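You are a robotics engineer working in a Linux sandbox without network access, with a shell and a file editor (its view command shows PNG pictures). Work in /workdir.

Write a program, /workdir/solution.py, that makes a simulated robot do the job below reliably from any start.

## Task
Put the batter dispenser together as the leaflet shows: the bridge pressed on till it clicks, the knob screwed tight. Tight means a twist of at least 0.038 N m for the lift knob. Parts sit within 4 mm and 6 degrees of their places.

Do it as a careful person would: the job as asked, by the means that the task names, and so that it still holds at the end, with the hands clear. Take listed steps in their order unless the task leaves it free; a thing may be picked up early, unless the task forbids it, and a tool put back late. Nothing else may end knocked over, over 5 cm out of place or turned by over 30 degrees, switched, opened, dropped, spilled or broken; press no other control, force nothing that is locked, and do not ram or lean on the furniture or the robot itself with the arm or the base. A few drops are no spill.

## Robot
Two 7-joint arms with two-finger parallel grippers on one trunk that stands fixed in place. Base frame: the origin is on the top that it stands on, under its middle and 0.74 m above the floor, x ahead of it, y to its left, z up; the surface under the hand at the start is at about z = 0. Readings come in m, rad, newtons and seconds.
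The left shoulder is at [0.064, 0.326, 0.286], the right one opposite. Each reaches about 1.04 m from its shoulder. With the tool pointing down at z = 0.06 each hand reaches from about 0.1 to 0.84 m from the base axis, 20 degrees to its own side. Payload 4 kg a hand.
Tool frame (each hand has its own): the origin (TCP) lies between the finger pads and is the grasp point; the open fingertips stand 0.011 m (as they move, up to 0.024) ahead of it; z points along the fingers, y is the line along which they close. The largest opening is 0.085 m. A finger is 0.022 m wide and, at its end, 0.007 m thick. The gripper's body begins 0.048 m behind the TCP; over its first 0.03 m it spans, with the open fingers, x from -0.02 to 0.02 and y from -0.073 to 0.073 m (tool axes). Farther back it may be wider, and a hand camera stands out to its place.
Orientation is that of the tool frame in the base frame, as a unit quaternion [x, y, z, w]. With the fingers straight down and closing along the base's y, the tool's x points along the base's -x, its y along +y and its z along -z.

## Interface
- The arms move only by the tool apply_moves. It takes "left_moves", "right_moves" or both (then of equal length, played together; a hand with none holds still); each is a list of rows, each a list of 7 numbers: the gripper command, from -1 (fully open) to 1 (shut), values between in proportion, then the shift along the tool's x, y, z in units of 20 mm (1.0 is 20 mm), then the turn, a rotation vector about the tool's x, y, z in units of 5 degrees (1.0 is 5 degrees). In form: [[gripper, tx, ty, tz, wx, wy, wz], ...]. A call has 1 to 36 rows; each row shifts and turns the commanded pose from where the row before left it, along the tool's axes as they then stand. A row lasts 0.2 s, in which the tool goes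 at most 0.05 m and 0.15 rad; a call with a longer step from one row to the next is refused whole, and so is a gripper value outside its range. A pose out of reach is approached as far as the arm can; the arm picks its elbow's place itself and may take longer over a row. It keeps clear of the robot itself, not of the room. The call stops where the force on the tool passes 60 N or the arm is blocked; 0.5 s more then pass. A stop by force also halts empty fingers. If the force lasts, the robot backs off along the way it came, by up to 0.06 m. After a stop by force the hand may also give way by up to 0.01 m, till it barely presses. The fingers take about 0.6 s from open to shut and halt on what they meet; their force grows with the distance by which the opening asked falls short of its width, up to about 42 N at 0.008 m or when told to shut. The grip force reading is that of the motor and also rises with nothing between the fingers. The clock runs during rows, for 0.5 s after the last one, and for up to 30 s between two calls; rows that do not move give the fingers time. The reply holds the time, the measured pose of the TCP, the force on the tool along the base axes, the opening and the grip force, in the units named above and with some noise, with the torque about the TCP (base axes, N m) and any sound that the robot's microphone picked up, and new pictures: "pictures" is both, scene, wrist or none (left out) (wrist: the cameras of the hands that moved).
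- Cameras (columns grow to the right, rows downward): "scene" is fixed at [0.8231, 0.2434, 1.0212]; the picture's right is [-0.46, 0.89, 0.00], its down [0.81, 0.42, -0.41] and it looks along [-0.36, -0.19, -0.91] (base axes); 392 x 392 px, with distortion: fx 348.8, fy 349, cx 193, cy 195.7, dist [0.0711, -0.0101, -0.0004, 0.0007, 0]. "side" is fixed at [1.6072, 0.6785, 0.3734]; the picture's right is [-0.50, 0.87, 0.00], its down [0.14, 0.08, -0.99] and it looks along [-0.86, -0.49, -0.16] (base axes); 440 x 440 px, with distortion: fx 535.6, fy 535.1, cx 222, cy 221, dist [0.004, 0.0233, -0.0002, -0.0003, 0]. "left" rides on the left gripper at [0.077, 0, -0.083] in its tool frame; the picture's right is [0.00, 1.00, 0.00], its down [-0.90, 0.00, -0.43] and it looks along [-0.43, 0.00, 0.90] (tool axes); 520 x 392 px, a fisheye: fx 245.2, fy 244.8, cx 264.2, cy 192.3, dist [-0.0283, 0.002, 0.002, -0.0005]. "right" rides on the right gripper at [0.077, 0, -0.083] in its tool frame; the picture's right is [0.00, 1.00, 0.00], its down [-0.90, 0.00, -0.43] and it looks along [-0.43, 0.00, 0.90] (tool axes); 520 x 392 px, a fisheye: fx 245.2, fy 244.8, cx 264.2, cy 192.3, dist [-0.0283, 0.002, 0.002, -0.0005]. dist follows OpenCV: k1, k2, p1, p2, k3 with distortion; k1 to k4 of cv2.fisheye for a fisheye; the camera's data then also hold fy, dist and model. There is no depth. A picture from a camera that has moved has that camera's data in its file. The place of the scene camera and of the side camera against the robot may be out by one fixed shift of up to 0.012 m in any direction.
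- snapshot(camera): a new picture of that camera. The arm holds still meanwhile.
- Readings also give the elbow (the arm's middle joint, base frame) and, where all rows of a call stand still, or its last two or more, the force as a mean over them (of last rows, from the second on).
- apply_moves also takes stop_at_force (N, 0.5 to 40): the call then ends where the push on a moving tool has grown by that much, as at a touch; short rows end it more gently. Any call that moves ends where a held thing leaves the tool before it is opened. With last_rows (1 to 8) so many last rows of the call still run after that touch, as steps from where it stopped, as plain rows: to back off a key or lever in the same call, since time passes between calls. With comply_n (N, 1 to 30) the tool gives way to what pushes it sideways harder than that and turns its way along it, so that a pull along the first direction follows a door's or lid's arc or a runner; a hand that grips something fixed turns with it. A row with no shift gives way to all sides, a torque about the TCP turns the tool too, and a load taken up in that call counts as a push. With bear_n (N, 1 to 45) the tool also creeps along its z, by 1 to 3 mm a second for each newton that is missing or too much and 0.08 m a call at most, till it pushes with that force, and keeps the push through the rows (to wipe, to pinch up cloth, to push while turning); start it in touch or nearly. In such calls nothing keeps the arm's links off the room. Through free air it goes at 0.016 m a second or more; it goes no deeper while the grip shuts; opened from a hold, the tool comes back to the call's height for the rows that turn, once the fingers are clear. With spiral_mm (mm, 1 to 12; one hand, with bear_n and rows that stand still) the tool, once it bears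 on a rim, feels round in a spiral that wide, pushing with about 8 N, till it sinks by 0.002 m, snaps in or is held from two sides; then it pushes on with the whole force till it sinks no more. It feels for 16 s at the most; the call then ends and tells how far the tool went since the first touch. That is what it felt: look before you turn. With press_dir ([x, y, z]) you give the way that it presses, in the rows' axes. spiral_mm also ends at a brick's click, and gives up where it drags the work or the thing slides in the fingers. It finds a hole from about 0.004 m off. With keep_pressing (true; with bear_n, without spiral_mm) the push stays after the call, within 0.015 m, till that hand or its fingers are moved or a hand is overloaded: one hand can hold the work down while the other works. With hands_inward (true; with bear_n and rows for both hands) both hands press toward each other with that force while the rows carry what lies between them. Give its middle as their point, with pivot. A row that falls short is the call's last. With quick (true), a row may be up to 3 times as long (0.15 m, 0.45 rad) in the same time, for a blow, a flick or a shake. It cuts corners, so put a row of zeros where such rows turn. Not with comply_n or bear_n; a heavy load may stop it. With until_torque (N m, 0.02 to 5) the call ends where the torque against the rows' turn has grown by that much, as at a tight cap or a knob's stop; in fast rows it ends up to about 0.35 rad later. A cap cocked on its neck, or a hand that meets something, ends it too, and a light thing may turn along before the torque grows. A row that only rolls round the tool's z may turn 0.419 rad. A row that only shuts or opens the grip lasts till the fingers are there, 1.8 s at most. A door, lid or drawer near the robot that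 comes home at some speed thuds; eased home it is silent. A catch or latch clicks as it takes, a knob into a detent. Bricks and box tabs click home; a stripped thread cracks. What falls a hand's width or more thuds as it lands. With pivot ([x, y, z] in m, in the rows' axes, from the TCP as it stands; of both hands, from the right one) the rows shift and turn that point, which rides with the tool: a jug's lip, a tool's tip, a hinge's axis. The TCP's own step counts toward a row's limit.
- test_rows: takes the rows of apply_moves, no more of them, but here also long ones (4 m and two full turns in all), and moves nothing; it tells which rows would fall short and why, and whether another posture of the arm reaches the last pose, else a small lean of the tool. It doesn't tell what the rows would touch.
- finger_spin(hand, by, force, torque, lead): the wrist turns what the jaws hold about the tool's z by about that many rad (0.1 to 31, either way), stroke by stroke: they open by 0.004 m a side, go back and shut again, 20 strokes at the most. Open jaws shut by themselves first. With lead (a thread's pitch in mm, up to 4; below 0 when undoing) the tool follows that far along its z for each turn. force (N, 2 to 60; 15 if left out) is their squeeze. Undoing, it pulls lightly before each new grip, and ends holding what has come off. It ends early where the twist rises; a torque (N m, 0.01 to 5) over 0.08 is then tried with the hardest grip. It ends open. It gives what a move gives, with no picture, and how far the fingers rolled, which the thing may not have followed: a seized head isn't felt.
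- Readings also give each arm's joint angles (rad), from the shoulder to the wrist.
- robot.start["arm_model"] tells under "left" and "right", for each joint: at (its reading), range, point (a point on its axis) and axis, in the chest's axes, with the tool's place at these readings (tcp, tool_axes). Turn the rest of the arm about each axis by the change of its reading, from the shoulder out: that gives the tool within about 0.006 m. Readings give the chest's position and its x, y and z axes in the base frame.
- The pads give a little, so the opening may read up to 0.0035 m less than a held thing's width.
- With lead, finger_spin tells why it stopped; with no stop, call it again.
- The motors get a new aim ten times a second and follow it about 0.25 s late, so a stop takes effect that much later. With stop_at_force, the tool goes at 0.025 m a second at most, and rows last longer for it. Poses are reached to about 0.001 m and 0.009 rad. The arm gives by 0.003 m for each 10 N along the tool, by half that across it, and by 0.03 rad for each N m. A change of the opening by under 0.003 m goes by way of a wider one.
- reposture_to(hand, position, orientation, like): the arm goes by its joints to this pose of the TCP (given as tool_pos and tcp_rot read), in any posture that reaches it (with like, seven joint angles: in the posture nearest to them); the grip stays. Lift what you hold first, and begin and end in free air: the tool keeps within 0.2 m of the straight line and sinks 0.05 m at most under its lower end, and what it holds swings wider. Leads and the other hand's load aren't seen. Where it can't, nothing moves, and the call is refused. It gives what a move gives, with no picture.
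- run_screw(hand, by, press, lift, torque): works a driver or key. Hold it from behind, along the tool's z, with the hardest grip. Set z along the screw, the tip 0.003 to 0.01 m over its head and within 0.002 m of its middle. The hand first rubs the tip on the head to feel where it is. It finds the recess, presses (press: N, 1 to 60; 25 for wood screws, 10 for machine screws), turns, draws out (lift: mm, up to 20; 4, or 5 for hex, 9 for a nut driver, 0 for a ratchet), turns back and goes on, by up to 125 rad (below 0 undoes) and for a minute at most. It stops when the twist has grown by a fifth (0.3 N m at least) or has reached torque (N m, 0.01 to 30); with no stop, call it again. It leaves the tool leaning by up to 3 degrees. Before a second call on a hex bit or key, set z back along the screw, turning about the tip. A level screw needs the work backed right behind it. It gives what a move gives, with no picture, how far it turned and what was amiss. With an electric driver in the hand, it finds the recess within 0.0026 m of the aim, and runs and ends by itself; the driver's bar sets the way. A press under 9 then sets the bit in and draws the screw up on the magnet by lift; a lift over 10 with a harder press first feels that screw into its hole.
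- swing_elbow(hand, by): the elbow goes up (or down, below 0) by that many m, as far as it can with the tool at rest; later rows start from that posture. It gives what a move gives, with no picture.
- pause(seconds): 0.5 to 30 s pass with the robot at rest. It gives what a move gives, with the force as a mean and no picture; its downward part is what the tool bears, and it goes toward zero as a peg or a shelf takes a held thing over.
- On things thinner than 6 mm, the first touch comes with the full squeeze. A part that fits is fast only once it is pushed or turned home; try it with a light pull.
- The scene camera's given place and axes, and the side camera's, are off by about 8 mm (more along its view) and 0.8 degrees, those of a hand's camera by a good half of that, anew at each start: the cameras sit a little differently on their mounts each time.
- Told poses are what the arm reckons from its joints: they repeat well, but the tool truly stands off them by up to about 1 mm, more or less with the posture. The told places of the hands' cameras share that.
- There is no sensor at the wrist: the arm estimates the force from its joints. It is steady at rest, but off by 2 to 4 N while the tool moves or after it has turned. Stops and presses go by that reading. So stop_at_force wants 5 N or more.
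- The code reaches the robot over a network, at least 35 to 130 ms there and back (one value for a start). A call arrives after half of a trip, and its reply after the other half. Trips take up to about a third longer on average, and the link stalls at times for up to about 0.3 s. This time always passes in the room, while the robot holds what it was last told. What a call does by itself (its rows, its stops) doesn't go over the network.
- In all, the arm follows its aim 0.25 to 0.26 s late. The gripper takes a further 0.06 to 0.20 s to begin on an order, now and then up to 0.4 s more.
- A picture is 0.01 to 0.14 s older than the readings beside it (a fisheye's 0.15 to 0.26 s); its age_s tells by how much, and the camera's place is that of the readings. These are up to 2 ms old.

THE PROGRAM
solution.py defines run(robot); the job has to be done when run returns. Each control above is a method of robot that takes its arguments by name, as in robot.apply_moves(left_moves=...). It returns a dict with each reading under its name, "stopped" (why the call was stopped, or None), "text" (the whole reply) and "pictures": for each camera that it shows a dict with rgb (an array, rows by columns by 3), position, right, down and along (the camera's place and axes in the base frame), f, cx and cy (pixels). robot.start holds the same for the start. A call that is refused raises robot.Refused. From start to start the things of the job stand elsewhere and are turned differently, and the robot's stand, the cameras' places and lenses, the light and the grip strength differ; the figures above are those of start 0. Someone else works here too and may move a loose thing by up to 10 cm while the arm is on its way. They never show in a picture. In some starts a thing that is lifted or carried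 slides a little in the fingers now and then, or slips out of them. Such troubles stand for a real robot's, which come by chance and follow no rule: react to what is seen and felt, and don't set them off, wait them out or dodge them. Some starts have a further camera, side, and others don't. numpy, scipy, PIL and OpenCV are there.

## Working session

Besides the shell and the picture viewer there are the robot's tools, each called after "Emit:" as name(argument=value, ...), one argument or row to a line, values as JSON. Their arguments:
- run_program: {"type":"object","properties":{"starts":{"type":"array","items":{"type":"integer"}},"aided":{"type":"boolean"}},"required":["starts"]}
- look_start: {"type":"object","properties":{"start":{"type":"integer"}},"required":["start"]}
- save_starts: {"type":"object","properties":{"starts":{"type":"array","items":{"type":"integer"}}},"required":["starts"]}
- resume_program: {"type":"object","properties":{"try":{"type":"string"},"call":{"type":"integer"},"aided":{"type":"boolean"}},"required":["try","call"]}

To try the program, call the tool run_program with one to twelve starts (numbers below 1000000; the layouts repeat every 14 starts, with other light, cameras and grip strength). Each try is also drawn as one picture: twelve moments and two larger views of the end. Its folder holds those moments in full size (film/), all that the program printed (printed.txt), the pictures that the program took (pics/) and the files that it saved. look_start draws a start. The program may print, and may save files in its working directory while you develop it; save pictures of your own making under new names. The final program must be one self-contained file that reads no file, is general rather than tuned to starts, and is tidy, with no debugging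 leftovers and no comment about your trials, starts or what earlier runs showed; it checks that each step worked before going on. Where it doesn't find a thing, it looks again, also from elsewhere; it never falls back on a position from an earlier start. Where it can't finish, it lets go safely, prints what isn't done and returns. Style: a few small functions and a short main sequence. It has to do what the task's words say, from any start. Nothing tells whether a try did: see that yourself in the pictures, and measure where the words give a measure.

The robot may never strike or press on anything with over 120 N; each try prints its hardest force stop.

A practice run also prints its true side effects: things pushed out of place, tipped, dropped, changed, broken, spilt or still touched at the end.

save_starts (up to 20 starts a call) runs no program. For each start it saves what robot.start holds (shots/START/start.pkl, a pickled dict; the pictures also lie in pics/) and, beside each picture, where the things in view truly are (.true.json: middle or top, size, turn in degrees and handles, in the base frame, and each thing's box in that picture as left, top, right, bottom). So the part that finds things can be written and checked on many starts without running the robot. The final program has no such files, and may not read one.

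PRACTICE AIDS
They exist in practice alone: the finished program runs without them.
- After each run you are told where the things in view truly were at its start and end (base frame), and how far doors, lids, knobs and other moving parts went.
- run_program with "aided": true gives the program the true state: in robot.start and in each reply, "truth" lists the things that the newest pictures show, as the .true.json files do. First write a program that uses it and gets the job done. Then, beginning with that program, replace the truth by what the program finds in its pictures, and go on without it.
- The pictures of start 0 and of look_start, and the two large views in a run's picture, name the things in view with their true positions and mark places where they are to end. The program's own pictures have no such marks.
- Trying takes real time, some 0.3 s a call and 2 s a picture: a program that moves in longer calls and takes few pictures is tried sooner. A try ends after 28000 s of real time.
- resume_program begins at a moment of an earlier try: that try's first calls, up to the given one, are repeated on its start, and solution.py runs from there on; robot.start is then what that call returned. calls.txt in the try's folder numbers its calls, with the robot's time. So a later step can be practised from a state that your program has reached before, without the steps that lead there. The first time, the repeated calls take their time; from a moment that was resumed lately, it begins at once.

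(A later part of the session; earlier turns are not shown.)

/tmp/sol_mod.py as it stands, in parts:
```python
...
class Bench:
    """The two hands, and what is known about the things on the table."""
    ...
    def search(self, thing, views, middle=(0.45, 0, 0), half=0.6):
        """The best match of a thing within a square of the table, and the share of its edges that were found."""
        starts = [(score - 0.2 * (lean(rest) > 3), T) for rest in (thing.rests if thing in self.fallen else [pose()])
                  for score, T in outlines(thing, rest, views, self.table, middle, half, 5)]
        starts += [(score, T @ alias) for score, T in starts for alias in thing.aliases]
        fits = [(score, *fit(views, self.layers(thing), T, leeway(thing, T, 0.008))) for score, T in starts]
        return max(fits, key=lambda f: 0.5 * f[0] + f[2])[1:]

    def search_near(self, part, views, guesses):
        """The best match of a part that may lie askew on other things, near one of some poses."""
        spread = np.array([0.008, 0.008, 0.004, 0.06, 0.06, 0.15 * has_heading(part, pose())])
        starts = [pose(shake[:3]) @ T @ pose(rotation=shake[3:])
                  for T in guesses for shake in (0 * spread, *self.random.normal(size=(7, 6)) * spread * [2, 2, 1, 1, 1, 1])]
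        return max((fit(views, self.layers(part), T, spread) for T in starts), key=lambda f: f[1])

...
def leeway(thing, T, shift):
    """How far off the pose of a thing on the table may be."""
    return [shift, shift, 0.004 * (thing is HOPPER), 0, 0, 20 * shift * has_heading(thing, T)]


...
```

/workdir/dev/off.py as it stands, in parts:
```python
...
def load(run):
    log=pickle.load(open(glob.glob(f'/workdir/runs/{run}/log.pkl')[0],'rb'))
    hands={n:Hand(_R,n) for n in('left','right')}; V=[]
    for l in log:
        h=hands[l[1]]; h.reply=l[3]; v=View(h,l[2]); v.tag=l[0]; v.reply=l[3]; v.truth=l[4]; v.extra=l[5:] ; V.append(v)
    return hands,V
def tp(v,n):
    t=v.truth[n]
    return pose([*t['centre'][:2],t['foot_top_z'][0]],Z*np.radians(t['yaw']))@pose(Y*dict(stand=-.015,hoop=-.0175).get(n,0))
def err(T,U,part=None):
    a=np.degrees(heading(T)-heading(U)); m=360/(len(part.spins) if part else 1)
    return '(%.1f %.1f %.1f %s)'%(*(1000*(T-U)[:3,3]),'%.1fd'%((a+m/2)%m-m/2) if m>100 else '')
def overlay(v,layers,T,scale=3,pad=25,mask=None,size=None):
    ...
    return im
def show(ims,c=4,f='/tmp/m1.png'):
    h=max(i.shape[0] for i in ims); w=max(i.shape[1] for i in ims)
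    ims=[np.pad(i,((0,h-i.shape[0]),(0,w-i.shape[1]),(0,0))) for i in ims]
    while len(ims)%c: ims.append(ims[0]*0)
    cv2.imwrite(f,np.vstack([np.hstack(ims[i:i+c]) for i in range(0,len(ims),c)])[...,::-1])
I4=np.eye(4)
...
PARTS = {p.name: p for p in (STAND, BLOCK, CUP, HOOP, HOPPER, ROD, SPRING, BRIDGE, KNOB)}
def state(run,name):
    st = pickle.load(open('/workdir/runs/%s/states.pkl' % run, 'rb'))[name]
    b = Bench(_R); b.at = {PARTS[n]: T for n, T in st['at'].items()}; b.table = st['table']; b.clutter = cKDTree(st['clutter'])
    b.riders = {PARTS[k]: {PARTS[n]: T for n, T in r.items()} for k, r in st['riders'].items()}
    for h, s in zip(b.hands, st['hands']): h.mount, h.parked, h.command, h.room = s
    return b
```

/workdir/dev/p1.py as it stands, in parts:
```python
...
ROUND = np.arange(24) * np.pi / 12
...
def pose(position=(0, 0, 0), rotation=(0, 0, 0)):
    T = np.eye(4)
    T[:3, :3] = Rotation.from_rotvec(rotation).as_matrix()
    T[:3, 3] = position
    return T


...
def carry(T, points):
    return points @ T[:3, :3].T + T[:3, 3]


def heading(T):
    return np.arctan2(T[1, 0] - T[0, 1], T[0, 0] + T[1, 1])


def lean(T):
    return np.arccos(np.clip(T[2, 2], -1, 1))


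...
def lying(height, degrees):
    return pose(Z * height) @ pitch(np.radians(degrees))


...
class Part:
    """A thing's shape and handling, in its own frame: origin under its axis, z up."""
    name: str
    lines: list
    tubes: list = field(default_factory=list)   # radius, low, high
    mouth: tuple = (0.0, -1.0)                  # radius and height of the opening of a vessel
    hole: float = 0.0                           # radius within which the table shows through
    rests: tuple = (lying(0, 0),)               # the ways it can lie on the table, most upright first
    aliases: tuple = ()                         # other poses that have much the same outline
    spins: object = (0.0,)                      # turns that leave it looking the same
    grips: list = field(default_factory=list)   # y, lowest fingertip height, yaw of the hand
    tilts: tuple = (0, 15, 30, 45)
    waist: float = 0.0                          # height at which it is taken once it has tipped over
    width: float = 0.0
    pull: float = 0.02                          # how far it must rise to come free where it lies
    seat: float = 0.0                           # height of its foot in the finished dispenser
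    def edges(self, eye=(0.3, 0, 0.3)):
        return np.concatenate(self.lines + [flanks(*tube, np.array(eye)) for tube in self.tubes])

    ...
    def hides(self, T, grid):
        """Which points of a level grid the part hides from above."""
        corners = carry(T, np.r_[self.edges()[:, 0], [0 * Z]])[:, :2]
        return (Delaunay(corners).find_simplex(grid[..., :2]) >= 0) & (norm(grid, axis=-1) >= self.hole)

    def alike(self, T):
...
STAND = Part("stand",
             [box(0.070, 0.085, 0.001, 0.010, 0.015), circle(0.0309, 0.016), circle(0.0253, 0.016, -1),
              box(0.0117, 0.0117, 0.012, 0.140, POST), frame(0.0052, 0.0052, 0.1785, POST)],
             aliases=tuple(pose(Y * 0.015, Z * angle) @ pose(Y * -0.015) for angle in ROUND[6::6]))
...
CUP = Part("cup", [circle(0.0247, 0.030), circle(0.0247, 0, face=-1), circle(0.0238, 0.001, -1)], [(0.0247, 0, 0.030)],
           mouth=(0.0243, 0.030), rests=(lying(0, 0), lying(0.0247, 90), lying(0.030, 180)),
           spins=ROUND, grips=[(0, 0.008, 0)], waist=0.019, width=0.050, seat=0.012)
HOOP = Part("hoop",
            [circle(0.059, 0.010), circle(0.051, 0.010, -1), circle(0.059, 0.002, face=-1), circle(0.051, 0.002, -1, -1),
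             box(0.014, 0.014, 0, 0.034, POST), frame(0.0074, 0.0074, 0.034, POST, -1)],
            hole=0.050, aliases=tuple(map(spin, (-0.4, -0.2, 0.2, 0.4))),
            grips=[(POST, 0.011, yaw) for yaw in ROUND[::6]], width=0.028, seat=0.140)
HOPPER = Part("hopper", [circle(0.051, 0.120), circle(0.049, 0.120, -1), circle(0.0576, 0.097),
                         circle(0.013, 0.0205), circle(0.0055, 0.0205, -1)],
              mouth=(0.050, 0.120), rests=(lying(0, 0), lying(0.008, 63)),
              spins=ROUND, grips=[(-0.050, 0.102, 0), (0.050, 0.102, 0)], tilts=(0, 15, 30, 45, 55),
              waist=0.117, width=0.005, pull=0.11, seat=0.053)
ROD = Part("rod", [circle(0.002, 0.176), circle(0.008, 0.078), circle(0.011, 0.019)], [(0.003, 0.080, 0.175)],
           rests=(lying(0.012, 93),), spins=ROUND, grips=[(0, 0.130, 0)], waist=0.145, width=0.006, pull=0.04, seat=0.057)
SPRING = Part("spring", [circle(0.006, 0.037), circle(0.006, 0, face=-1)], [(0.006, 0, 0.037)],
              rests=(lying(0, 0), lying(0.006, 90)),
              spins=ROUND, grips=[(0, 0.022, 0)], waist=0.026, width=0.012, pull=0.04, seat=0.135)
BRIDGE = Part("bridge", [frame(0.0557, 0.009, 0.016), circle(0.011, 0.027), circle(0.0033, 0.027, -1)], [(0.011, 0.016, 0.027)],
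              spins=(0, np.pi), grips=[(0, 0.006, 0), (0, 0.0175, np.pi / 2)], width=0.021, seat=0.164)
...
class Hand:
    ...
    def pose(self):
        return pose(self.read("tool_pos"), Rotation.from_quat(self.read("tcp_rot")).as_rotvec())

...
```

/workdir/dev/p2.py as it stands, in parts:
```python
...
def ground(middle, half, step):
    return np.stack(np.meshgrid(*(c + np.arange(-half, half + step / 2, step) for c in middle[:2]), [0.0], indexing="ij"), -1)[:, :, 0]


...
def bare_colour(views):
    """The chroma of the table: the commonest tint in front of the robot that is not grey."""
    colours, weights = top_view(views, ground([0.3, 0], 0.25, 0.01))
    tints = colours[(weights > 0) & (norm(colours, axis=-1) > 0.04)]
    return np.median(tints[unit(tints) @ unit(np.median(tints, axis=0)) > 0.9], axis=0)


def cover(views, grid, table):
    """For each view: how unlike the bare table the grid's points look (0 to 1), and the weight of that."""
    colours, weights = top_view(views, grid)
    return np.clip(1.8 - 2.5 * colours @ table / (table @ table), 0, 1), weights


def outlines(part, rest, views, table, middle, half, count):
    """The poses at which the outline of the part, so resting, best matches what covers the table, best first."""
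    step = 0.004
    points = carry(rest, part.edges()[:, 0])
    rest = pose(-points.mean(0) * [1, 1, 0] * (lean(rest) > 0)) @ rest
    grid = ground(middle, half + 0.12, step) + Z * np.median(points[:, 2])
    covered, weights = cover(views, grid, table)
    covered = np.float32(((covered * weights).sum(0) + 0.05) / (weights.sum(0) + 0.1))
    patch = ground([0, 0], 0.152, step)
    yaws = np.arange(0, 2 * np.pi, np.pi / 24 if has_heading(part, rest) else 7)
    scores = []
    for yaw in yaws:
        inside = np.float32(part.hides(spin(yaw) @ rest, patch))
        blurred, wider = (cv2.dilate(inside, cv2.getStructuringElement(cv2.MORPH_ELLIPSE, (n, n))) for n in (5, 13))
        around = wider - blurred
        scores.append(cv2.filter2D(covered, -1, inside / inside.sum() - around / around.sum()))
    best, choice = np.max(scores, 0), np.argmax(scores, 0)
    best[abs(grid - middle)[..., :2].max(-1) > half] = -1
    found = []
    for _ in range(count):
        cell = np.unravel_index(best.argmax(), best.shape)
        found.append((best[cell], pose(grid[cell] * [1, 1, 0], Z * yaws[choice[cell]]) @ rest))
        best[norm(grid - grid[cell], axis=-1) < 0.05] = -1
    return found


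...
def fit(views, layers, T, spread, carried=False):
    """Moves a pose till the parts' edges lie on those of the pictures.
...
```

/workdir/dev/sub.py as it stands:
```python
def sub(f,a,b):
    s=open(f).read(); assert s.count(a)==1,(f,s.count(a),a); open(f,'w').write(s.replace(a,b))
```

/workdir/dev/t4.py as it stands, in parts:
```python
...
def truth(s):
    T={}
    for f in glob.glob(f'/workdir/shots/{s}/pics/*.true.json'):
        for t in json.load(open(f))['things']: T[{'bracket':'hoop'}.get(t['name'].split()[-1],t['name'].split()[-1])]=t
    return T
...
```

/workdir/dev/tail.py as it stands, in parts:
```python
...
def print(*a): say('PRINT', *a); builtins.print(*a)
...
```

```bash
    T, share = last, 0
    if seats:
        seats = [min(seats, key=lambda U: norm(turn(inv(last) @ U)))]
        T, share = fit(views, bench.layers(thing), seats[0], [0.001, 0.001, 0.002, 0.012, 0.012, 0.02 * has_heading(thing, pose())])
        note("seat", thing, T, share)
    if share < (0.62 if placed else 0.8):
        bench.fallen.add(thing)
        below = [pose([*last[:2, 3], z], Z * heading(last)) for z in (0, 0.012, 0.026)]
        near = bench.search_near(thing, views, seats + below)
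        note("near", thing, *near)
        far = bench.search(thing, views, last[:3, 3], 0.2)
        note("far", thing, *far)
        T, share = clearly_better(clearly_better((T, share), far), near)
    if share < 0.62:
        T, share = bench.search(thing, views + bench.survey())
        note("anywhere", thing, T, share)
    if share < 0.55:
        raise Trouble(f"the {thing.name} was not found")
    bench.forget(thing)
    if on_seat(bench, thing, T) and (placed or thing in (HOOP, HOPPER, ROD, SPRING)):
        bench.riders[STAND][thing] = inv(bench.at[STAND]) @ T
    else:
        bench.at[thing] = T


# ---------------------------------------------------------------- handling

def approach(bench, part, spots):
    """Brings an open hand round the part, looking at it on the way; gives the hand."""
    thing = bench.carrier(part)
    for _ in range(4):
        cost, hand, hold, T = bench.plan(part, spots)
        bench.other(hand).park()
        hand.grip(0.085)
        hand.travel(backed(T @ hold, 0.10))
        for back in (0.10, 0.05):
            hand.move(backed(T @ hold, back), stop_at_force=10)
            before = bench.where(part)
            if bench.locate(thing, [hand.look()]) > 0.025:
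                break
            T = min(part.alike(bench.where(part)), key=lambda U: norm(turn(inv(T) @ U)))
        else:
            hand.grip(part.width + 0.025)
            if not hand.move(T @ hold, 0.005, stop_at_force=7) or norm((hand.pose - T @ hold)[:3, 3]) < 0.002:
                hand.settle(T @ hold)
                hand.hold = hold
                return hand
            bench.setbacks += 1
        hand.move(backed(hand.pose, 0.05))
    raise Trouble(f"the hand did not get to the {part.name}")


def fetch(bench, part, spots=None):
    """Picks the part up and lifts it clear; gives the hand that holds it."""
    hand = approach(bench, part, spots)
    width = hand.grip(0)
    note("gripped", part, hand)
    bench.forget(part)
    if abs(width - part.width) > 0.0035:
        raise Trouble(f"the fingers missed the {part.name}")
    hand.load, hand.said = part, ""
    hand.move(lifted(hand.pose, part.pull), 0.01)
    hand.move(hand.within_reach(backed(hand.pose, 0.06)))
    return hand


def centred(goal, T, height=0.0):
    """The goal, moved level onto the point at this height on the axis of T."""
    return pose((carry(T, Z * height) - goal[:3, 3]) * [1, 1, 0]) @ goal


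def lower(hand, target):
    """Goes down to just under the target or till it touches; gives the height that is left."""
    if hand.pose[2, 3] < target[2, 3] + 0.05 or not hand.move(lifted(target, 0.045), 0.005, stop_at_force=6):
        hand.move(lifted(target, -0.003), 0.0015, stop_at_force=5)
    return hand.pose[2, 3] - target[2, 3]


def set_down(hand, goal, slack):
    """Lowers the held part to within slack of the goal, trying a little to each side wherever it is stopped."""
    across = hand.pose[:3, 1]
    for x, y in ((0, 0), (1, 0), (-1, 0), (0, 1), (0, -1), (2, 0), (-2, 0)):
        nudged = pose(0.0015 * (x * np.cross(Z, across) + y * across)) @ goal
        if x or y:
            hand.move(lifted(hand.pose, 0.005))
        hand.move(lifted(nudged @ hand.hold, hand.pose[2, 3] - (nudged @ hand.hold)[2, 3]))
        if lower(hand, nudged @ hand.hold) < slack:
            note("down", hand.load, hand, nudged @ hand.hold)
            return nudged
        note("stuck", hand.load, hand, nudged @ hand.hold)
    raise Trouble(f"the {hand.load.name} does not go in")


def press(hand, force):
    """Presses the held part down, feeling round a little for the way in."""
    hand.play([pose()] * 8, bear_n=force, spiral_mm=2.5, press_dir=(-hand.pose[2, :3]).tolist())
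    note("pressed", hand.load, hand)


def let_go(hand):
    hand.load = None
    hand.grip(float(hand.read("grip_width")) + 0.02)
    hand.move(lifted(hand.pose, 0.06), 0.01)


def put_down(bench, hand, spots):
    """Sets the held part on the table in whichever of these poses is easiest."""
    part = hand.load
    spot = bench.easiest(hand, part, spots, hand.hold, 0.08)[1]
    hand.travel(lifted(spot @ hand.hold, 0.05), 0.31 + abs(hand.hold[2, 3]))
    lower(hand, spot @ hand.hold)
    note("put", part, hand, spot @ hand.hold)
    let_go(hand)
    bench.at[part] = spot


def arrange(bench, part):
    """Sets the part down afresh, a step more upright each time, till a hand can take it to its seat."""
    for _ in range(3):
        tipped = lean(bench.where(part))
        if (tipped < 0.7 or part in (HOPPER, ROD)) and bench.plan(part)[0] < 100:
            return
        spots = bench.spots(part, [rest for rest in part.rests if rest is part.rests[0] or lean(rest) < tipped - 0.7][-1])
        put_down(bench, fetch(bench, part, spots), spots)


# ---------------------------------------------------------------- mounting

def aim(bench, hand):
    """Carries the held part to above its place; gives its pose when mounted, and views of that place."""
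    part = hand.load
    clear = 0.255 if ROD in bench.riders[STAND] else 0.2
    for _ in range(3):
        goal = bench.seat(hand, part, hand.hold)[1]
        if part is KNOB:
            goal = goal @ spin(hand.side * hand.posture(goal @ hand.hold)[6] + 2.5)
        hover, height, before = lifted(goal, clear - part.seat) @ hand.hold, 0.31 + hand.hold[2, 3], bench.at[STAND]
        if hover[2, 2] > -0.5:  # the camera of a level hand cannot see the stand below it
            hand.travel(hand.within_reach(hover), height)
            in_hand(hand, [hand.look()])
            return goal, []
        views = flanking_views(hand, hover, height)
        in_hand(hand, views)
        if bench.locate(STAND, views) < 0.02:
            return bench.at[STAND] @ inv(before) @ goal, views
    raise Trouble("the stand does not stay in place")


def over_tip(bench, hand, goal, views):
    """Brings the held part just over the rod's tip; gives its pose when it stands on the tip."""
    if refine(bench, views, ROD, [0.0003, 0.0003, 0.0005, 0.012, 0.012], TIP) < 0.5:
        raise Trouble("the rod's tip was not seen")
    start = lifted(centred(goal, bench.where(ROD), 0.176), 0.233 - goal[2, 3])
    hand.move(lifted(start, 0.012) @ hand.hold)
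    hand.settle(lifted(start, 0.008) @ hand.hold)
    return start


def snap_on(hand):
    for force in (12, 16, 20):
        if "snap" not in hand.said:
            press(hand, force)
    if "snap" not in hand.said:
        raise Trouble("the bridge did not click")


def steady_rod(bench, helper):
    """Takes the rod in a level grip above the bridge, so that it cannot turn."""
    helper.grip(0.05)
    far, near, T = bench.rod_holds(helper)[0][1]
    helper.swing(far)
    helper.move(near, stop_at_force=10)
    refine(bench, [helper.look()], BRIDGE, [0.001, 0.001, 0.0005, 0, 0, 0.01])
    T = centred(T @ pose(0.012 * Z), bench.where(BRIDGE), 0.027) @ pose(-0.012 * Z)
    helper.grip(0.03)
    helper.move(T, 0.005, stop_at_force=8)
    helper.settle(T)
    width = helper.grip(0)
    note("gripped", ROD, helper)
    if abs(width - ROD.width) > 0.003:
        raise Trouble("the second hand missed the rod")


def start_thread(hand):
    """Turns the knob under light pressure till a light pull shows that it is on the thread."""
    for attempt in range(3):
        if attempt:
            hand.play([spin(-0.25)] * 20)
            press(hand, 9)
        hand.play([spin(0.25)] * 20, bear_n=6)
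        note("rolled", KNOB, hand)
        down = hand.pose
        hand.play([pose()] * 8, bear_n=6, press_dir=[0, 0, -1])
        note("pulled", KNOB, hand)
        caught = hand.pose[2, 3] < down[2, 3] + 0.008
        hand.play([pose()] * 10, bear_n=3)
        if caught:
            return
    raise Trouble("the thread did not catch")


def spin_until(hand, torque, angle):
    """Screws on by at most this angle; tells whether the twist rose to the torque."""
    hand.call("finger_spin", hand=hand.name, by=angle, force=15, torque=torque, lead=1.0)
    note("spun", KNOB, hand)
    return "twist" in hand.reply["text"]


def tighten(hand):
    """Runs the knob down and makes it tight; a rod that turns in the other hand is pressed into its seat to hold."""
    for _ in range(10):
        if spin_until(hand, 0.03, 20):
            if spin_until(hand, 0.05, 0.5):
                return
            hand.grip(0.045)
            hand.play([spin(-0.25)] * 2)
            hand.grip(0)
            hand.play([spin(0.03)] * 15, bear_n=6)
    raise Failure("the knob did not get tight")


def screw(bench, hand):
    """Screws the knob, which rests on the rod's tip, tight while the other hand holds the rod."""
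    helper = bench.other(hand)
    try:
        steady_rod(bench, helper)
        start_thread(hand)
        hand.load = None
        bench.riders[STAND][KNOB] = pose(Z * KNOB.seat)
        tighten(hand)
    finally:
        if helper.pose[2, 3] < 0.3:
            helper.grip(0.03)
            helper.move(backed(helper.pose, 0.06))
            helper.move(lifted(backed(helper.pose, 0.04), 0.06))
        helper.park()


def insert(bench, hand):
    """Puts the held part in its place, lets go and looks whether it sits there."""
    part = hand.load
    goal, views = aim(bench, hand)
    if part in (HOPPER, ROD, BRIDGE):
        base = HOOP if part is HOPPER else HOPPER
        refine(bench, views, base, [0.001, 0.001, 0.001, 0.005, 0.005, 0.01 * (base is HOOP)])
        goal = centred(goal, bench.where(base), {HOPPER: 0, ROD: 0.02, BRIDGE: 0.12}[part])
    if part is KNOB:
        lower(hand, lifted(over_tip(bench, hand, goal, views), -0.003) @ hand.hold)
        note("on tip", KNOB, hand)
        screw(bench, hand)
    elif part is SPRING:
        threaded = set_down(hand, lifted(over_tip(bench, hand, goal, views), -0.025), 0.004)
        lower(hand, lifted(centred(goal, threaded), 0.013) @ hand.hold)
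    elif part is BRIDGE:
        set_down(hand, lifted(over_tip(bench, hand, goal, views), -0.025), 0.004)
        set_down(hand, goal, 0.012)
        snap_on(hand)
    else:
        set_down(hand, goal, 0.0025 if part is CUP else 0.006)
    let_go(hand)
    if part is not KNOB:
        bench.missing[part] = goal
        find(bench, part, placed=True)


def recover(bench, part):
    """Draws the hands clear after a setback, and notes a part that has left the fingers as missing."""
    bench.setbacks += 1
    bench.missing.pop(STAND, None)
    for hand in bench.hands:
        if not hand.parked and not hand.load:
            if part not in (*bench.at, *bench.missing) and bench.carrier(part) is part:
                bench.missing[part] = hand.pose @ inv(hand.hold)
            let_go(hand)
        hand.rise(0.32)


def mount(bench, part):
    """Takes a part to its place, starting over where a step fails."""
    bench.setbacks = 0
    for _ in range(10):
        try:
            for thing in list(bench.missing):
                find(bench, thing)
            if part not in bench.riders[STAND]:
                if not bench.holder():
                    arrange(bench, part)
                    fetch(bench, part)
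                insert(bench, bench.holder())
            if part in bench.riders[STAND]:
                return
        except Trouble as trouble:
            print(f"Trying again: {trouble}.")
            recover(bench, part)
    raise Failure(f"the {part.name} could not be mounted")


def square_up(bench):
    """Turns the bridge, and the hopper with it, square with the stand again if the screwing has turned them."""
    for _ in range(4):
        views = overhead_views(bench, bench.at[STAND])
        refine(bench, views, BRIDGE, [0.001, 0.001, 0.0005, 0, 0, 0.05])
        bench.locate(STAND, views)
        refine(bench, views, BRIDGE, [0.001, 0.001, 0.0005, 0, 0, 0.05])
        skew = (heading(bench.riders[STAND][BRIDGE]) + np.pi / 2) % np.pi - np.pi / 2
        say("skew", np.degrees(skew), TRUE.get("bridge"), TRUE.get("stand"))
        if abs(skew) < np.radians(2.5):
            return
        hold = pads([-0.038, 0, 0.0105 + overhang(0.3)], 0, 0.3)
        _, T, hand = min(((*bench.easiest(hand, BRIDGE, BRIDGE.alike(bench.where(BRIDGE)), hold, 0.1), hand)
                          for hand in bench.hands), key=lambda choice: choice[0] + choice[2].parked)
        bench.other(hand).park()
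        hand.grip(0.035)
        hand.travel(lifted(T @ hold, 0.02))
        hand.move(T @ hold, 0.005, stop_at_force=6)
        hand.grip(0.016)
        hand.move(hand.pose @ inv(hold) @ spin(-skew) @ hold, 0.001, stop_at_force=10)
        let_go(hand)
    raise Failure("the bridge does not sit square")


def give_up(bench, reason):
    """Tells what is not done, and sets down what is held."""
    left = [part.name for part in ORDER if part not in bench.riders[STAND]]
    print(f"Not done: {reason}. Not mounted: {', '.join(left) or 'nothing'}.")
    hand = bench.holder()
    if hand:
        put_down(bench, hand, bench.spots(hand.load, hand.load.rests[0]))


def run(robot):
    bench = Bench(robot)
    try:
        views = bench.survey()
        bench.at[STAND] = bench.search(STAND, views)[0]
        for hand in bench.hands:
            views += bench.calibrate(hand)
        bench.take_stock(views, (BLOCK, CUP, HOOP, HOPPER, BRIDGE))
        for part in ORDER:
            mount(bench, part)
        square_up(bench)
    except (Trouble, Failure, robot.Refused) as reason:
        with suppress(Trouble, robot.Refused):
            give_up(bench, reason)
    for hand in bench.hands:
        with suppress(Trouble, robot.Refused):
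            hand.park()
E
cat > t14.py <<'E'
from off import *
runs=[f'014_start{s}' for s in (0,1,2,3,5,7,9,10,11,12)]+['016_start4','017_start2','018_start14','018_start15','018_start23','018_start27']
mounts=pickle.load(open('/tmp/mounts.pkl','rb'))
for run in runs:
    hands,V=load(run); n=6 if run<'015' else 8
    b=Bench(type('R',(),dict(start={}))); b.table=bare_colour(V[:n]); t0=time.time()
    T,q=b.search(STAND,V[:n]); out='%s stand %.2f%s'%(run,q,err(T,tp(V[n-1],'stand'),STAND))
    if run!='018_start14':
      for h,vs in ((hands['left'],V[n:n+4]),(hands['right'],V[n+4:n+8])):
        if all(v.hand is h for v in vs): fit(vs,[(STAND,I4)],tp(vs[0],'stand'),[0.004, 0.004, 0, 0, 0, 0.08, 0.004, 0.004]+[.008]*4)
      for p in (BLOCK,CUP,HOOP,HOPPER,BRIDGE):
        T,q=b.search(p,V[:n+8]); out+=' %s %.2f%s'%(p.name,q,err(T,tp(V[n+7],p.name),p))
    print(out,'%.0fs'%(time.time()-t0),flush=True)
E
python t14.py
```

```text
014_start0 stand 0.70(-0.9 -0.0 0.0 0.7d) block 0.90(-0.5 0.4 0.0 -0.2d) cup 0.89(0.2 1.5 0.0 ) hoop 0.86(-1.6 1.9 0.0 -0.7d) hopper 0.83(3.4 0.9 0.1 ) bridge 0.95(-0.3 1.0 0.0 -0.5d) 21s
014_start1 stand 0.57(1.3 3.1 0.0 -0.3d) block 0.84(-2.1 -0.2 0.0 -0.7d) cup 0.86(-2.8 0.3 0.0 ) hoop 0.91(-1.4 -0.8 0.0 0.8d) hopper 0.89(-0.5 1.2 -0.0 ) bridge 0.93(-1.9 0.5 0.0 -0.3d) 20s
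014_start2 stand 0.60(1.0 -1.6 0.0 -0.2d) block 0.90(-0.8 -0.1 0.0 0.1d) cup 0.89(0.3 -1.6 0.0 ) hoop 0.83(0.1 -0.9 0.0 -0.4d) hopper 0.84(2.1 -2.0 -0.9 ) bridge 0.93(0.4 -1.7 0.0 -0.4d) 21s
014_start3 stand 0.62(0.7 1.9 0.0 0.2d) block 0.91(1.1 0.6 0.0 -0.2d) cup 0.88(1.1 0.3 0.0 ) hoop 0.85(1.4 -0.5 0.0 0.2d) hopper 0.91(4.4 0.6 -2.0 ) bridge 0.95(1.3 0.5 0.0 -0.5d) 22s
014_start5 stand 0.61(-0.5 -4.3 0.0 0.4d) block 0.90(-1.3 -0.2 0.0 -0.3d) cup 0.92(-1.0 -0.3 0.0 ) hoop 0.88(-1.3 -0.7 0.0 0.4d) hopper 0.87(-0.8 0.2 -1.2 ) bridge 0.94(-0.8 0.4 0.0 0.5d) 19s
014_start7 stand 0.60(0.6 -1.9 0.0 -0.3d) block 0.89(-0.1 0.9 0.0 0.3d) cup 0.92(-1.2 0.8 0.0 ) hoop 0.85(-0.7 0.2 0.0 0.0d) hopper 0.86(-0.1 0.4 1.9 ) bridge 0.94(-0.2 0.2 0.0 -0.0d) 20s
014_start9 stand 0.56(0.8 -4.4 0.0 -0.2d) block 0.91(1.4 -1.9 0.0 0.7d) cup 0.91(1.4 -0.3 0.0 ) hoop 0.90(0.1 -2.4 0.0 0.7d) hopper 0.86(-0.7 -0.1 -0.0 ) bridge 0.94(0.9 -0.9 0.0 0.6d) 22s
014_start10 stand 0.88(0.4 -2.3 0.0 -0.5d) block 0.85(0.9 0.9 0.0 -0.5d) cup 0.88(1.5 0.5 0.0 ) hoop 0.89(0.8 -2.2 0.0 -0.2d) hopper 0.47(-8.7 -5.6 -15.9 ) bridge 0.93(1.1 0.0 0.0 -0.9d) 20s
014_start11 stand 0.51(-2.4 -2.9 0.0 0.9d) block 0.89(-0.3 1.7 0.0 0.1d) cup 0.86(0.7 1.7 0.0 ) hoop 0.39(-519.1 -204.2 0.0 172.0d) hopper 0.87(3.3 -3.0 0.1 ) bridge 0.94(-0.6 2.4 0.0 -0.4d) 21s
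014_start12 stand 0.52(0.4 -0.8 0.0 6.1d) block 0.92(0.6 1.0 0.0 0.3d) cup 0.92(0.6 0.9 0.0 ) hoop 0.84(-0.5 1.1 0.0 1.6d) hopper 0.92(1.2 0.6 -1.5 ) bridge 0.92(0.1 1.1 0.0 -0.1d) 20s
016_start4 stand 0.55(-0.9 1.7 0.0 -1.7d) block 0.91(-0.9 0.6 0.0 -0.0d) cup 0.90(-0.7 1.7 0.0 ) hoop 0.88(1.1 0.0 0.0 -0.8d) hopper 0.92(2.8 2.7 -0.7 ) bridge 0.94(-1.1 0.0 0.0 0.0d) 22s
017_start2 stand 0.63(0.1 0.6 0.0 -0.3d) block 0.90(-1.0 0.1 0.0 0.2d) cup 0.90(0.4 -1.5 0.0 ) hoop 0.82(0.0 -0.9 0.0 -0.2d) hopper 0.85(1.7 -1.9 -3.0 ) bridge 0.91(0.4 -1.3 0.0 -0.4d) 20s
018_start14 stand 0.54(-3.2 -4.0 0.0 -0.4d) 4s
018_start15 stand 0.59(-0.3 1.3 0.0 1.5d) block 0.85(1.0 0.3 0.0 -0.2d) cup 0.89(0.7 1.6 0.0 ) hoop 0.85(0.8 0.4 0.0 1.1d) hopper 0.86(0.1 3.2 0.3 ) bridge 0.91(0.9 1.1 0.0 -0.2d) 19sTraceback (most recent call last):
  File "/workdir/dev/t14.py", line 12, in <module>
    T,q=b.search(p,V[:n+8]); out+=' %s %.2f%s'%(p.name,q,err(T,tp(V[n+7],p.name),p))
                                                               ~~^^^^^^^^^^^^^^^
  File "/workdir/dev/off.py", line 16, in tp
    t=v.truth[n]
      ~~~~~~~^^^
KeyError: 'block'
```

```bash
cd /workdir/dev; cat > t15.py <<'E'
from off import *
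for run,p in (('014_start10',HOPPER),('014_start11',HOOP)):
    hands,V=load(run); n=6
    b=Bench(type('R',(),dict(start={}))); b.table=bare_colour(V[:n]); t0=time.time()
    for h,vs in ((hands['left'],V[n:n+4]),(hands['right'],V[n+4:n+8])):
        fit(vs,[(STAND,I4)],tp(vs[0],'stand'),[0.004, 0.004, 0, 0, 0, 0.08, 0.004, 0.004]+[.008]*4)
    U=tp(V[13],p.name); vs=V[:14]; print(run,U[:3,3],fit(vs,[(p,I4)],U,leeway(p,U,.003))[1],np.median(p.edges()[:,0,2]))
    for sc,T in outlines(p,I4,vs,b.table,(.45,0,0),.6,10):
        F,q=fit(vs,[(p,I4)],T,leeway(p,T,.008)); print('  %.2f'%sc,err(T,U,p),'%.2f'%q,err(F,U,p))
    grid=ground((.45,0),.6,.004)+Z*np.median(p.edges()[:,0,2]); c,w=cover(vs,grid,b.table)
    cv2.imwrite(f'/tmp/c_{p.name}.png',cv2.resize(np.uint8(255*((c*w).sum(0)+.05)/(w.sum(0)+.1))[::-1,::-1],None,fx=2,fy=2))
cv2.imwrite('/tmp/m1.png',np.hstack([cv2.imread(f'/tmp/c_{n}.png') for n in('hopper','hoop')]))
E
python t15.py
```

```text
014_start10 [0.915 0.005 0.009] 0.9276672694394213 0.12
  0.45 (-21.0 -5.0 -9.0 ) 0.47 (-8.7 -5.6 -15.9 )
  0.43 (-489.0 -89.0 -9.0 ) 0.27 (-488.6 -80.8 -8.8 )
  0.39 (-69.0 -21.0 -9.0 ) 0.30 (-75.4 -23.9 -9.5 )
  0.37 (-817.0 -309.0 -9.0 ) 0.27 (-807.0 -315.8 -5.8 )
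  0.31 (-445.0 -65.0 -9.0 ) 0.20 (-454.0 -61.3 -9.7 )
  0.31 (-685.0 -141.0 -9.0 ) 0.22 (-692.9 -143.4 -11.3 )
  0.29 (103.0 427.0 -9.0 ) 0.32 (116.6 444.3 -2.5 )
  0.28 (99.0 287.0 -9.0 ) 0.22 (94.5 297.5 -10.0 )
  0.28 (-809.0 319.0 -9.0 ) 0.29 (-808.5 327.5 -5.8 )
  0.28 (-25.0 463.0 -9.0 ) 0.21 (-6.0 468.4 -1.0 )
014_start11 [0.7455 0.054  0.    ] 0.8132147395171537 0.01
  0.44 (-511.5 -210.0 0.0 -165.0d) 0.36 (-512.5 -203.8 0.0 -165.2d)
  0.42 (-227.5 14.0 0.0 22.5d) 0.36 (-223.0 8.9 0.0 21.6d)
  0.42 (-475.5 -170.0 0.0 22.5d) 0.33 (-477.8 -174.2 0.0 21.2d)
  0.42 (-779.5 -62.0 0.0 -157.5d) 0.34 (-797.5 -63.4 0.0 -148.1d)
  0.38 (-255.5 78.0 0.0 -165.0d) 0.26 (-261.5 78.1 0.0 -156.0d)
  0.38 (-431.5 90.0 0.0 -142.5d) 0.19 (-438.2 83.0 0.0 -143.7d)
  0.38 (-395.5 198.0 0.0 105.0d) 0.22 (-397.8 199.8 0.0 106.4d)
  0.37 (-435.5 166.0 0.0 150.0d) 0.23 (-442.3 166.6 0.0 148.8d)
  0.36 (-447.5 -22.0 0.0 97.5d) 0.19 (-444.1 -22.6 0.0 98.6d)
  0.36 (-419.5 -154.0 0.0 52.5d) 0.26 (-417.5 -143.8 0.0 47.2d)
```

View /tmp/m1.png

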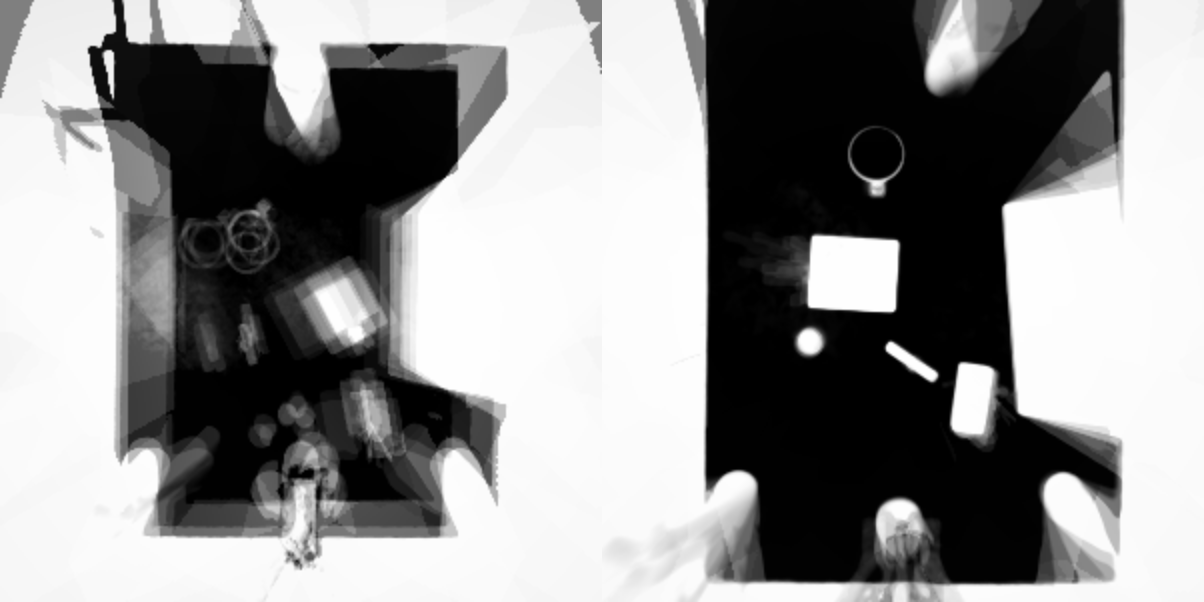

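```bash
cd /workdir/dev; python - <<'E'
from sub import sub
f='p1.py'
sub(f,'''    hole: float = 0.0                           # radius within which the table shows through
''','''    hollow: bool = False                        # whether the table shows between its edges
''')
sub(f,'''        corners = carry(T, np.r_[self.edges()[:, 0], [0 * Z]])[:, :2]
        return (Delaunay(corners).find_simplex(grid[..., :2]) >= 0) & (norm(grid, axis=-1) >= self.hole)
''','''        points = carry(T, self.edges()[:, 0])[:, :2]
        if self.hollow:
            return cKDTree(points).query(grid[..., :2], distance_upper_bound=0.01)[0] < 0.0035
        return Delaunay(np.r_[points, [T[:2, 3]]]).find_simplex(grid[..., :2]) >= 0
''')
sub(f,'hole=0.050, aliases','hollow=True, aliases')
sub(f,'''rests=(lying(0, 0), lying(0.008, 63)),
''','''rests=(lying(0, 0), lying(0.008, 63)), aliases=tuple(map(pose, 0.025 * np.array([X, Y, -X, -Y]))),
''')
E
sed -i "s/T,q=b.search(p,V\[:n+8\]); out+=.*/T,q=b.search(p,V[:n+8]); out+=' %s %.2f%s'%(p.name,q,err(T,tp(V[n+7],p.name),p) if p.name in V[n+7].truth else '?')/" t14.py; python t14.py | cut -c1-220
```

```text
014_start0 stand 0.70(-0.9 -0.0 0.0 0.7d) block 0.90(-0.5 0.4 0.0 -0.2d) cup 0.89(0.2 1.5 0.0 ) hoop 0.86(-1.6 1.8 0.0 -0.7d) hopper 0.85(2.7 1.3 0.3 ) bridge 0.95(-0.3 1.0 0.0 -0.5d) 26s
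014_start1 stand 0.57(1.3 3.1 0.0 -0.3d) block 0.84(-2.1 -0.2 0.0 -0.7d) cup 0.86(-2.8 0.3 0.0 ) hoop 0.91(-1.4 -0.8 0.0 0.8d) hopper 0.89(-0.5 1.2 -0.0 ) bridge 0.93(-1.9 0.5 0.0 -0.3d) 22s
014_start2 stand 0.60(1.0 -1.6 0.0 -0.2d) block 0.90(-0.8 -0.1 0.0 0.1d) cup 0.89(0.3 -1.6 0.0 ) hoop 0.83(-0.1 -0.7 0.0 -0.6d) hopper 0.84(2.4 -2.0 -1.3 ) bridge 0.93(0.4 -1.7 0.0 -0.4d) 21s
014_start3 stand 0.62(0.7 1.9 0.0 0.2d) block 0.91(1.1 0.6 0.0 -0.2d) cup 0.88(1.1 0.3 0.0 ) hoop 0.85(1.4 -0.5 0.0 0.2d) hopper 0.92(4.9 0.5 -2.4 ) bridge 0.95(1.3 0.5 0.0 -0.5d) 23s
014_start5 stand 0.61(-0.5 -4.3 0.0 0.4d) block 0.90(-1.3 -0.2 0.0 -0.3d) cup 0.92(-1.0 -0.3 0.0 ) hoop 0.88(-1.3 -0.6 0.0 0.3d) hopper 0.87(-0.8 0.2 -1.2 ) bridge 0.94(-0.8 0.4 0.0 0.5d) 22s
014_start7 stand 0.60(0.6 -1.9 0.0 -0.3d) block 0.89(-0.1 0.9 0.0 0.3d) cup 0.92(-1.2 0.8 0.0 ) hoop 0.85(-0.7 0.2 0.0 -0.0d) hopper 0.86(-0.1 0.4 1.9 ) bridge 0.94(-0.2 0.2 0.0 -0.0d) 19s
014_start9 stand 0.56(0.8 -4.4 0.0 -0.2d) block 0.91(1.4 -1.9 0.0 0.7d) cup 0.91(1.4 -0.3 0.0 ) hoop 0.90(0.1 -2.4 0.0 0.7d) hopper 0.87(-0.6 0.3 -0.5 ) bridge 0.94(0.9 -0.9 0.0 0.6d) 19s
014_start10 stand 0.88(0.4 -2.3 0.0 -0.5d) block 0.85(0.9 0.9 0.0 -0.5d) cup 0.88(1.5 0.5 0.0 ) hoop 0.89(0.8 -2.2 0.0 -0.2d) hopper 0.93(3.3 -1.9 0.4 ) bridge 0.93(1.1 0.0 0.0 -0.9d) 20s
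014_start11 stand 0.51(-2.4 -2.9 0.0 0.9d) block 0.89(-0.3 1.7 0.0 0.1d) cup 0.86(0.7 1.7 0.0 ) hoop 0.37(-264.8 11.7 0.0 152.8d) hopper 0.87(3.3 -3.0 0.1 ) bridge 0.94(-0.6 2.4 0.0 -0.4d) 23s
014_start12 stand 0.52(0.4 -0.8 0.0 6.1d) block 0.92(0.6 1.0 0.0 0.3d) cup 0.92(0.6 0.9 0.0 ) hoop 0.84(-0.4 1.2 0.0 1.6d) hopper 0.93(1.8 0.5 -1.7 ) bridge 0.92(0.1 1.1 0.0 -0.1d) 19s
016_start4 stand 0.55(-0.9 1.7 0.0 -1.7d) block 0.91(-0.9 0.6 0.0 -0.0d) cup 0.90(-0.7 1.7 0.0 ) hoop 0.88(1.1 0.1 0.0 -0.8d) hopper 0.93(2.6 2.7 -0.5 ) bridge 0.94(-1.1 0.0 0.0 0.0d) 24s
017_start2 stand 0.63(0.1 0.6 0.0 -0.3d) block 0.90(-1.0 0.1 0.0 0.2d) cup 0.90(0.4 -1.5 0.0 ) hoop 0.82(-0.0 -0.8 0.0 -0.3d) hopper 0.85(1.7 -1.9 -3.0 ) bridge 0.91(0.4 -1.3 0.0 -0.4d) 26s
018_start14 stand 0.54(-3.2 -4.0 0.0 -0.4d) 5s
018_start15 stand 0.59(-0.3 1.3 0.0 1.5d) block 0.85(1.0 0.3 0.0 -0.2d) cup 0.89(0.7 1.6 0.0 ) hoop 0.85(0.8 0.3 0.0 1.1d) hopper 0.88(0.2 3.1 -1.2 ) bridge 0.91(0.9 1.1 0.0 -0.2d) 23s
018_start23 stand 0.74(1.6 2.6 0.0 0.2d) block 0.90? cup 0.91(-0.2 1.8 0.0 ) hoop 0.87(1.4 0.6 0.0 0.1d) hopper 0.86(1.2 0.1 0.3 ) bridge 0.94(-0.4 0.2 0.0 0.4d) 22s
018_start27 stand 0.55(-1.3 -0.9 0.0 1.4d) block 0.87(0.0 0.2 0.0 0.4d) cup 0.85(0.5 -0.4 0.0 ) hoop 0.83(-1.2 1.2 0.0 0.3d) hopper 0.85(0.1 -0.2 -0.8 ) bridge 0.86(-0.3 1.1 0.0 -0.1d) 24s
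```

```bash
cd /workdir/dev; python - <<'E'
from sub import sub
sub('p1.py','''    hollow: bool = False                        # whether the table shows between its edges
''','''    thin: bool = False                          # whether it hides no more of the table than its edges do
''')
sub('p1.py','if self.hollow:','if self.thin:')
sub('p1.py','hollow=True','thin=True')
sub('p1.py','''           rests=(lying(0.012, 93),), spins=ROUND, grips=[(0, 0.130, 0)], waist=0.145, width=0.006, pull=0.04, seat=0.057)''','''           thin=True, rests=(lying(0.012, 93),),
           spins=ROUND, grips=[(0, 0.130, 0)], waist=0.145, width=0.006, pull=0.04, seat=0.057)''')
sub('p2.py','inside / inside.sum() - around / around.sum()','inside / inside.sum() - (1 + part.thin) * around / around.sum()')
E
python t15.py | tail -11 | head -4
cat > t16.py <<'E'
from off import *
run='022_start2'; hands,V=load(run); b=state('017_start2','cup')
for h,g in zip(b.hands,(hands['left'],hands['right'])): g.mount=h.mount
b.fallen=set(PARTS.values()); ims=[]
def e(T,t,p):
    top=p.edges()[:,0,2].max(); c=carry(T,Z*top/2); return 'd %s lean %.0f/%s'%((1000*(c-t['centre'])).round(0),np.degrees(lean(T)),t['tilt'])
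for p in (BRIDGE,CUP,HOOP,HOPPER,ROD,SPRING):
    vs=[v for v in V if v.tag=='dropped '+p.name]; t=vs[-1].truth[p.name]; t0=time.time()
    T,q=b.search(p,vs,np.array(t['centre'])+[.05,-.04,0],.2); t1=time.time()
    last=pose(np.array(t['centre'])+[.01,.01,.2],Z*np.radians(t['yaw']+5))
    N,r=b.search_near(p,vs,[pose([*last[:2,3],z],Z*heading(last)) for z in (0,.012,.026)]); t2=time.time()
    S,s=b.search(p,V[-8:])
    print(p.name,'far %.2f'%q,e(T,t,p),'| near %.2f'%r,e(N,t,p),'| survey %.2f'%s,e(S,t,p),'%.0f %.0f %.0f s'%(t1-t0,t2-t1,time.time()-t2),flush=True)
    ims+=[overlay(v,[(p,I4)],T,size=300) for v in vs]
show(ims,4)
E
python t16.py
```

```text
014_start11 [0.7455 0.054  0.    ] 0.8132147395171537 0.01
  0.32 (-447.5 -26.0 0.0 97.5d) 0.19 (-444.8 -24.0 0.0 99.1d)
  0.29 (-475.5 -70.0 0.0 -165.0d) 0.20 (-471.3 -69.6 0.0 -159.9d)
  0.28 (-447.5 134.0 0.0 -180.0d) 0.19 (-452.2 133.3 0.0 174.3d)
bridge far 0.93 d [ 0. -1. -1.] lean 0/0 | near 0.93 d [ 0. -1. -1.] lean 0/0 | survey 0.91 d [-0. -1. -0.] lean 0/0 0 1 1 s
cup far 0.92 d [ 2. -2.  0.] lean 0/0 | near 0.94 d [ 2. -1. -2.] lean 2/0 | survey 0.86 d [-1. -1.  0.] lean 0/0 1 1 2 s
hoop far 0.96 d [  1. -19.   0.] lean 0/0 | near 0.95 d [  1. -19.  -0.] lean 0/0 | survey 0.81 d [ -1. -19.  -0.] lean 0/0 1 1 5 s
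hopper far 0.87 d [ 0. -2.  0.] lean 63/63 | near 0.19 d [-9. 18. 54.] lean 6/63 | survey 0.83 d [-0. -1. -0.] lean 63/63 1 1 5 s
rod far 0.74 d [ 1. -3. -5.] lean 93/89 | near 0.46 d [ 28. -17. 103.] lean 9/89 | survey 0.83 d [-2. -2. -5.] lean 93/89 0 1 1 s
spring far 0.86 d [-0. -1. -1.] lean 0/0 | near 0.90 d [-1. -1. -3.] lean 1/0 | survey 0.85 d [-1. -1. -1.] lean 0/0 0 0 1 s
```

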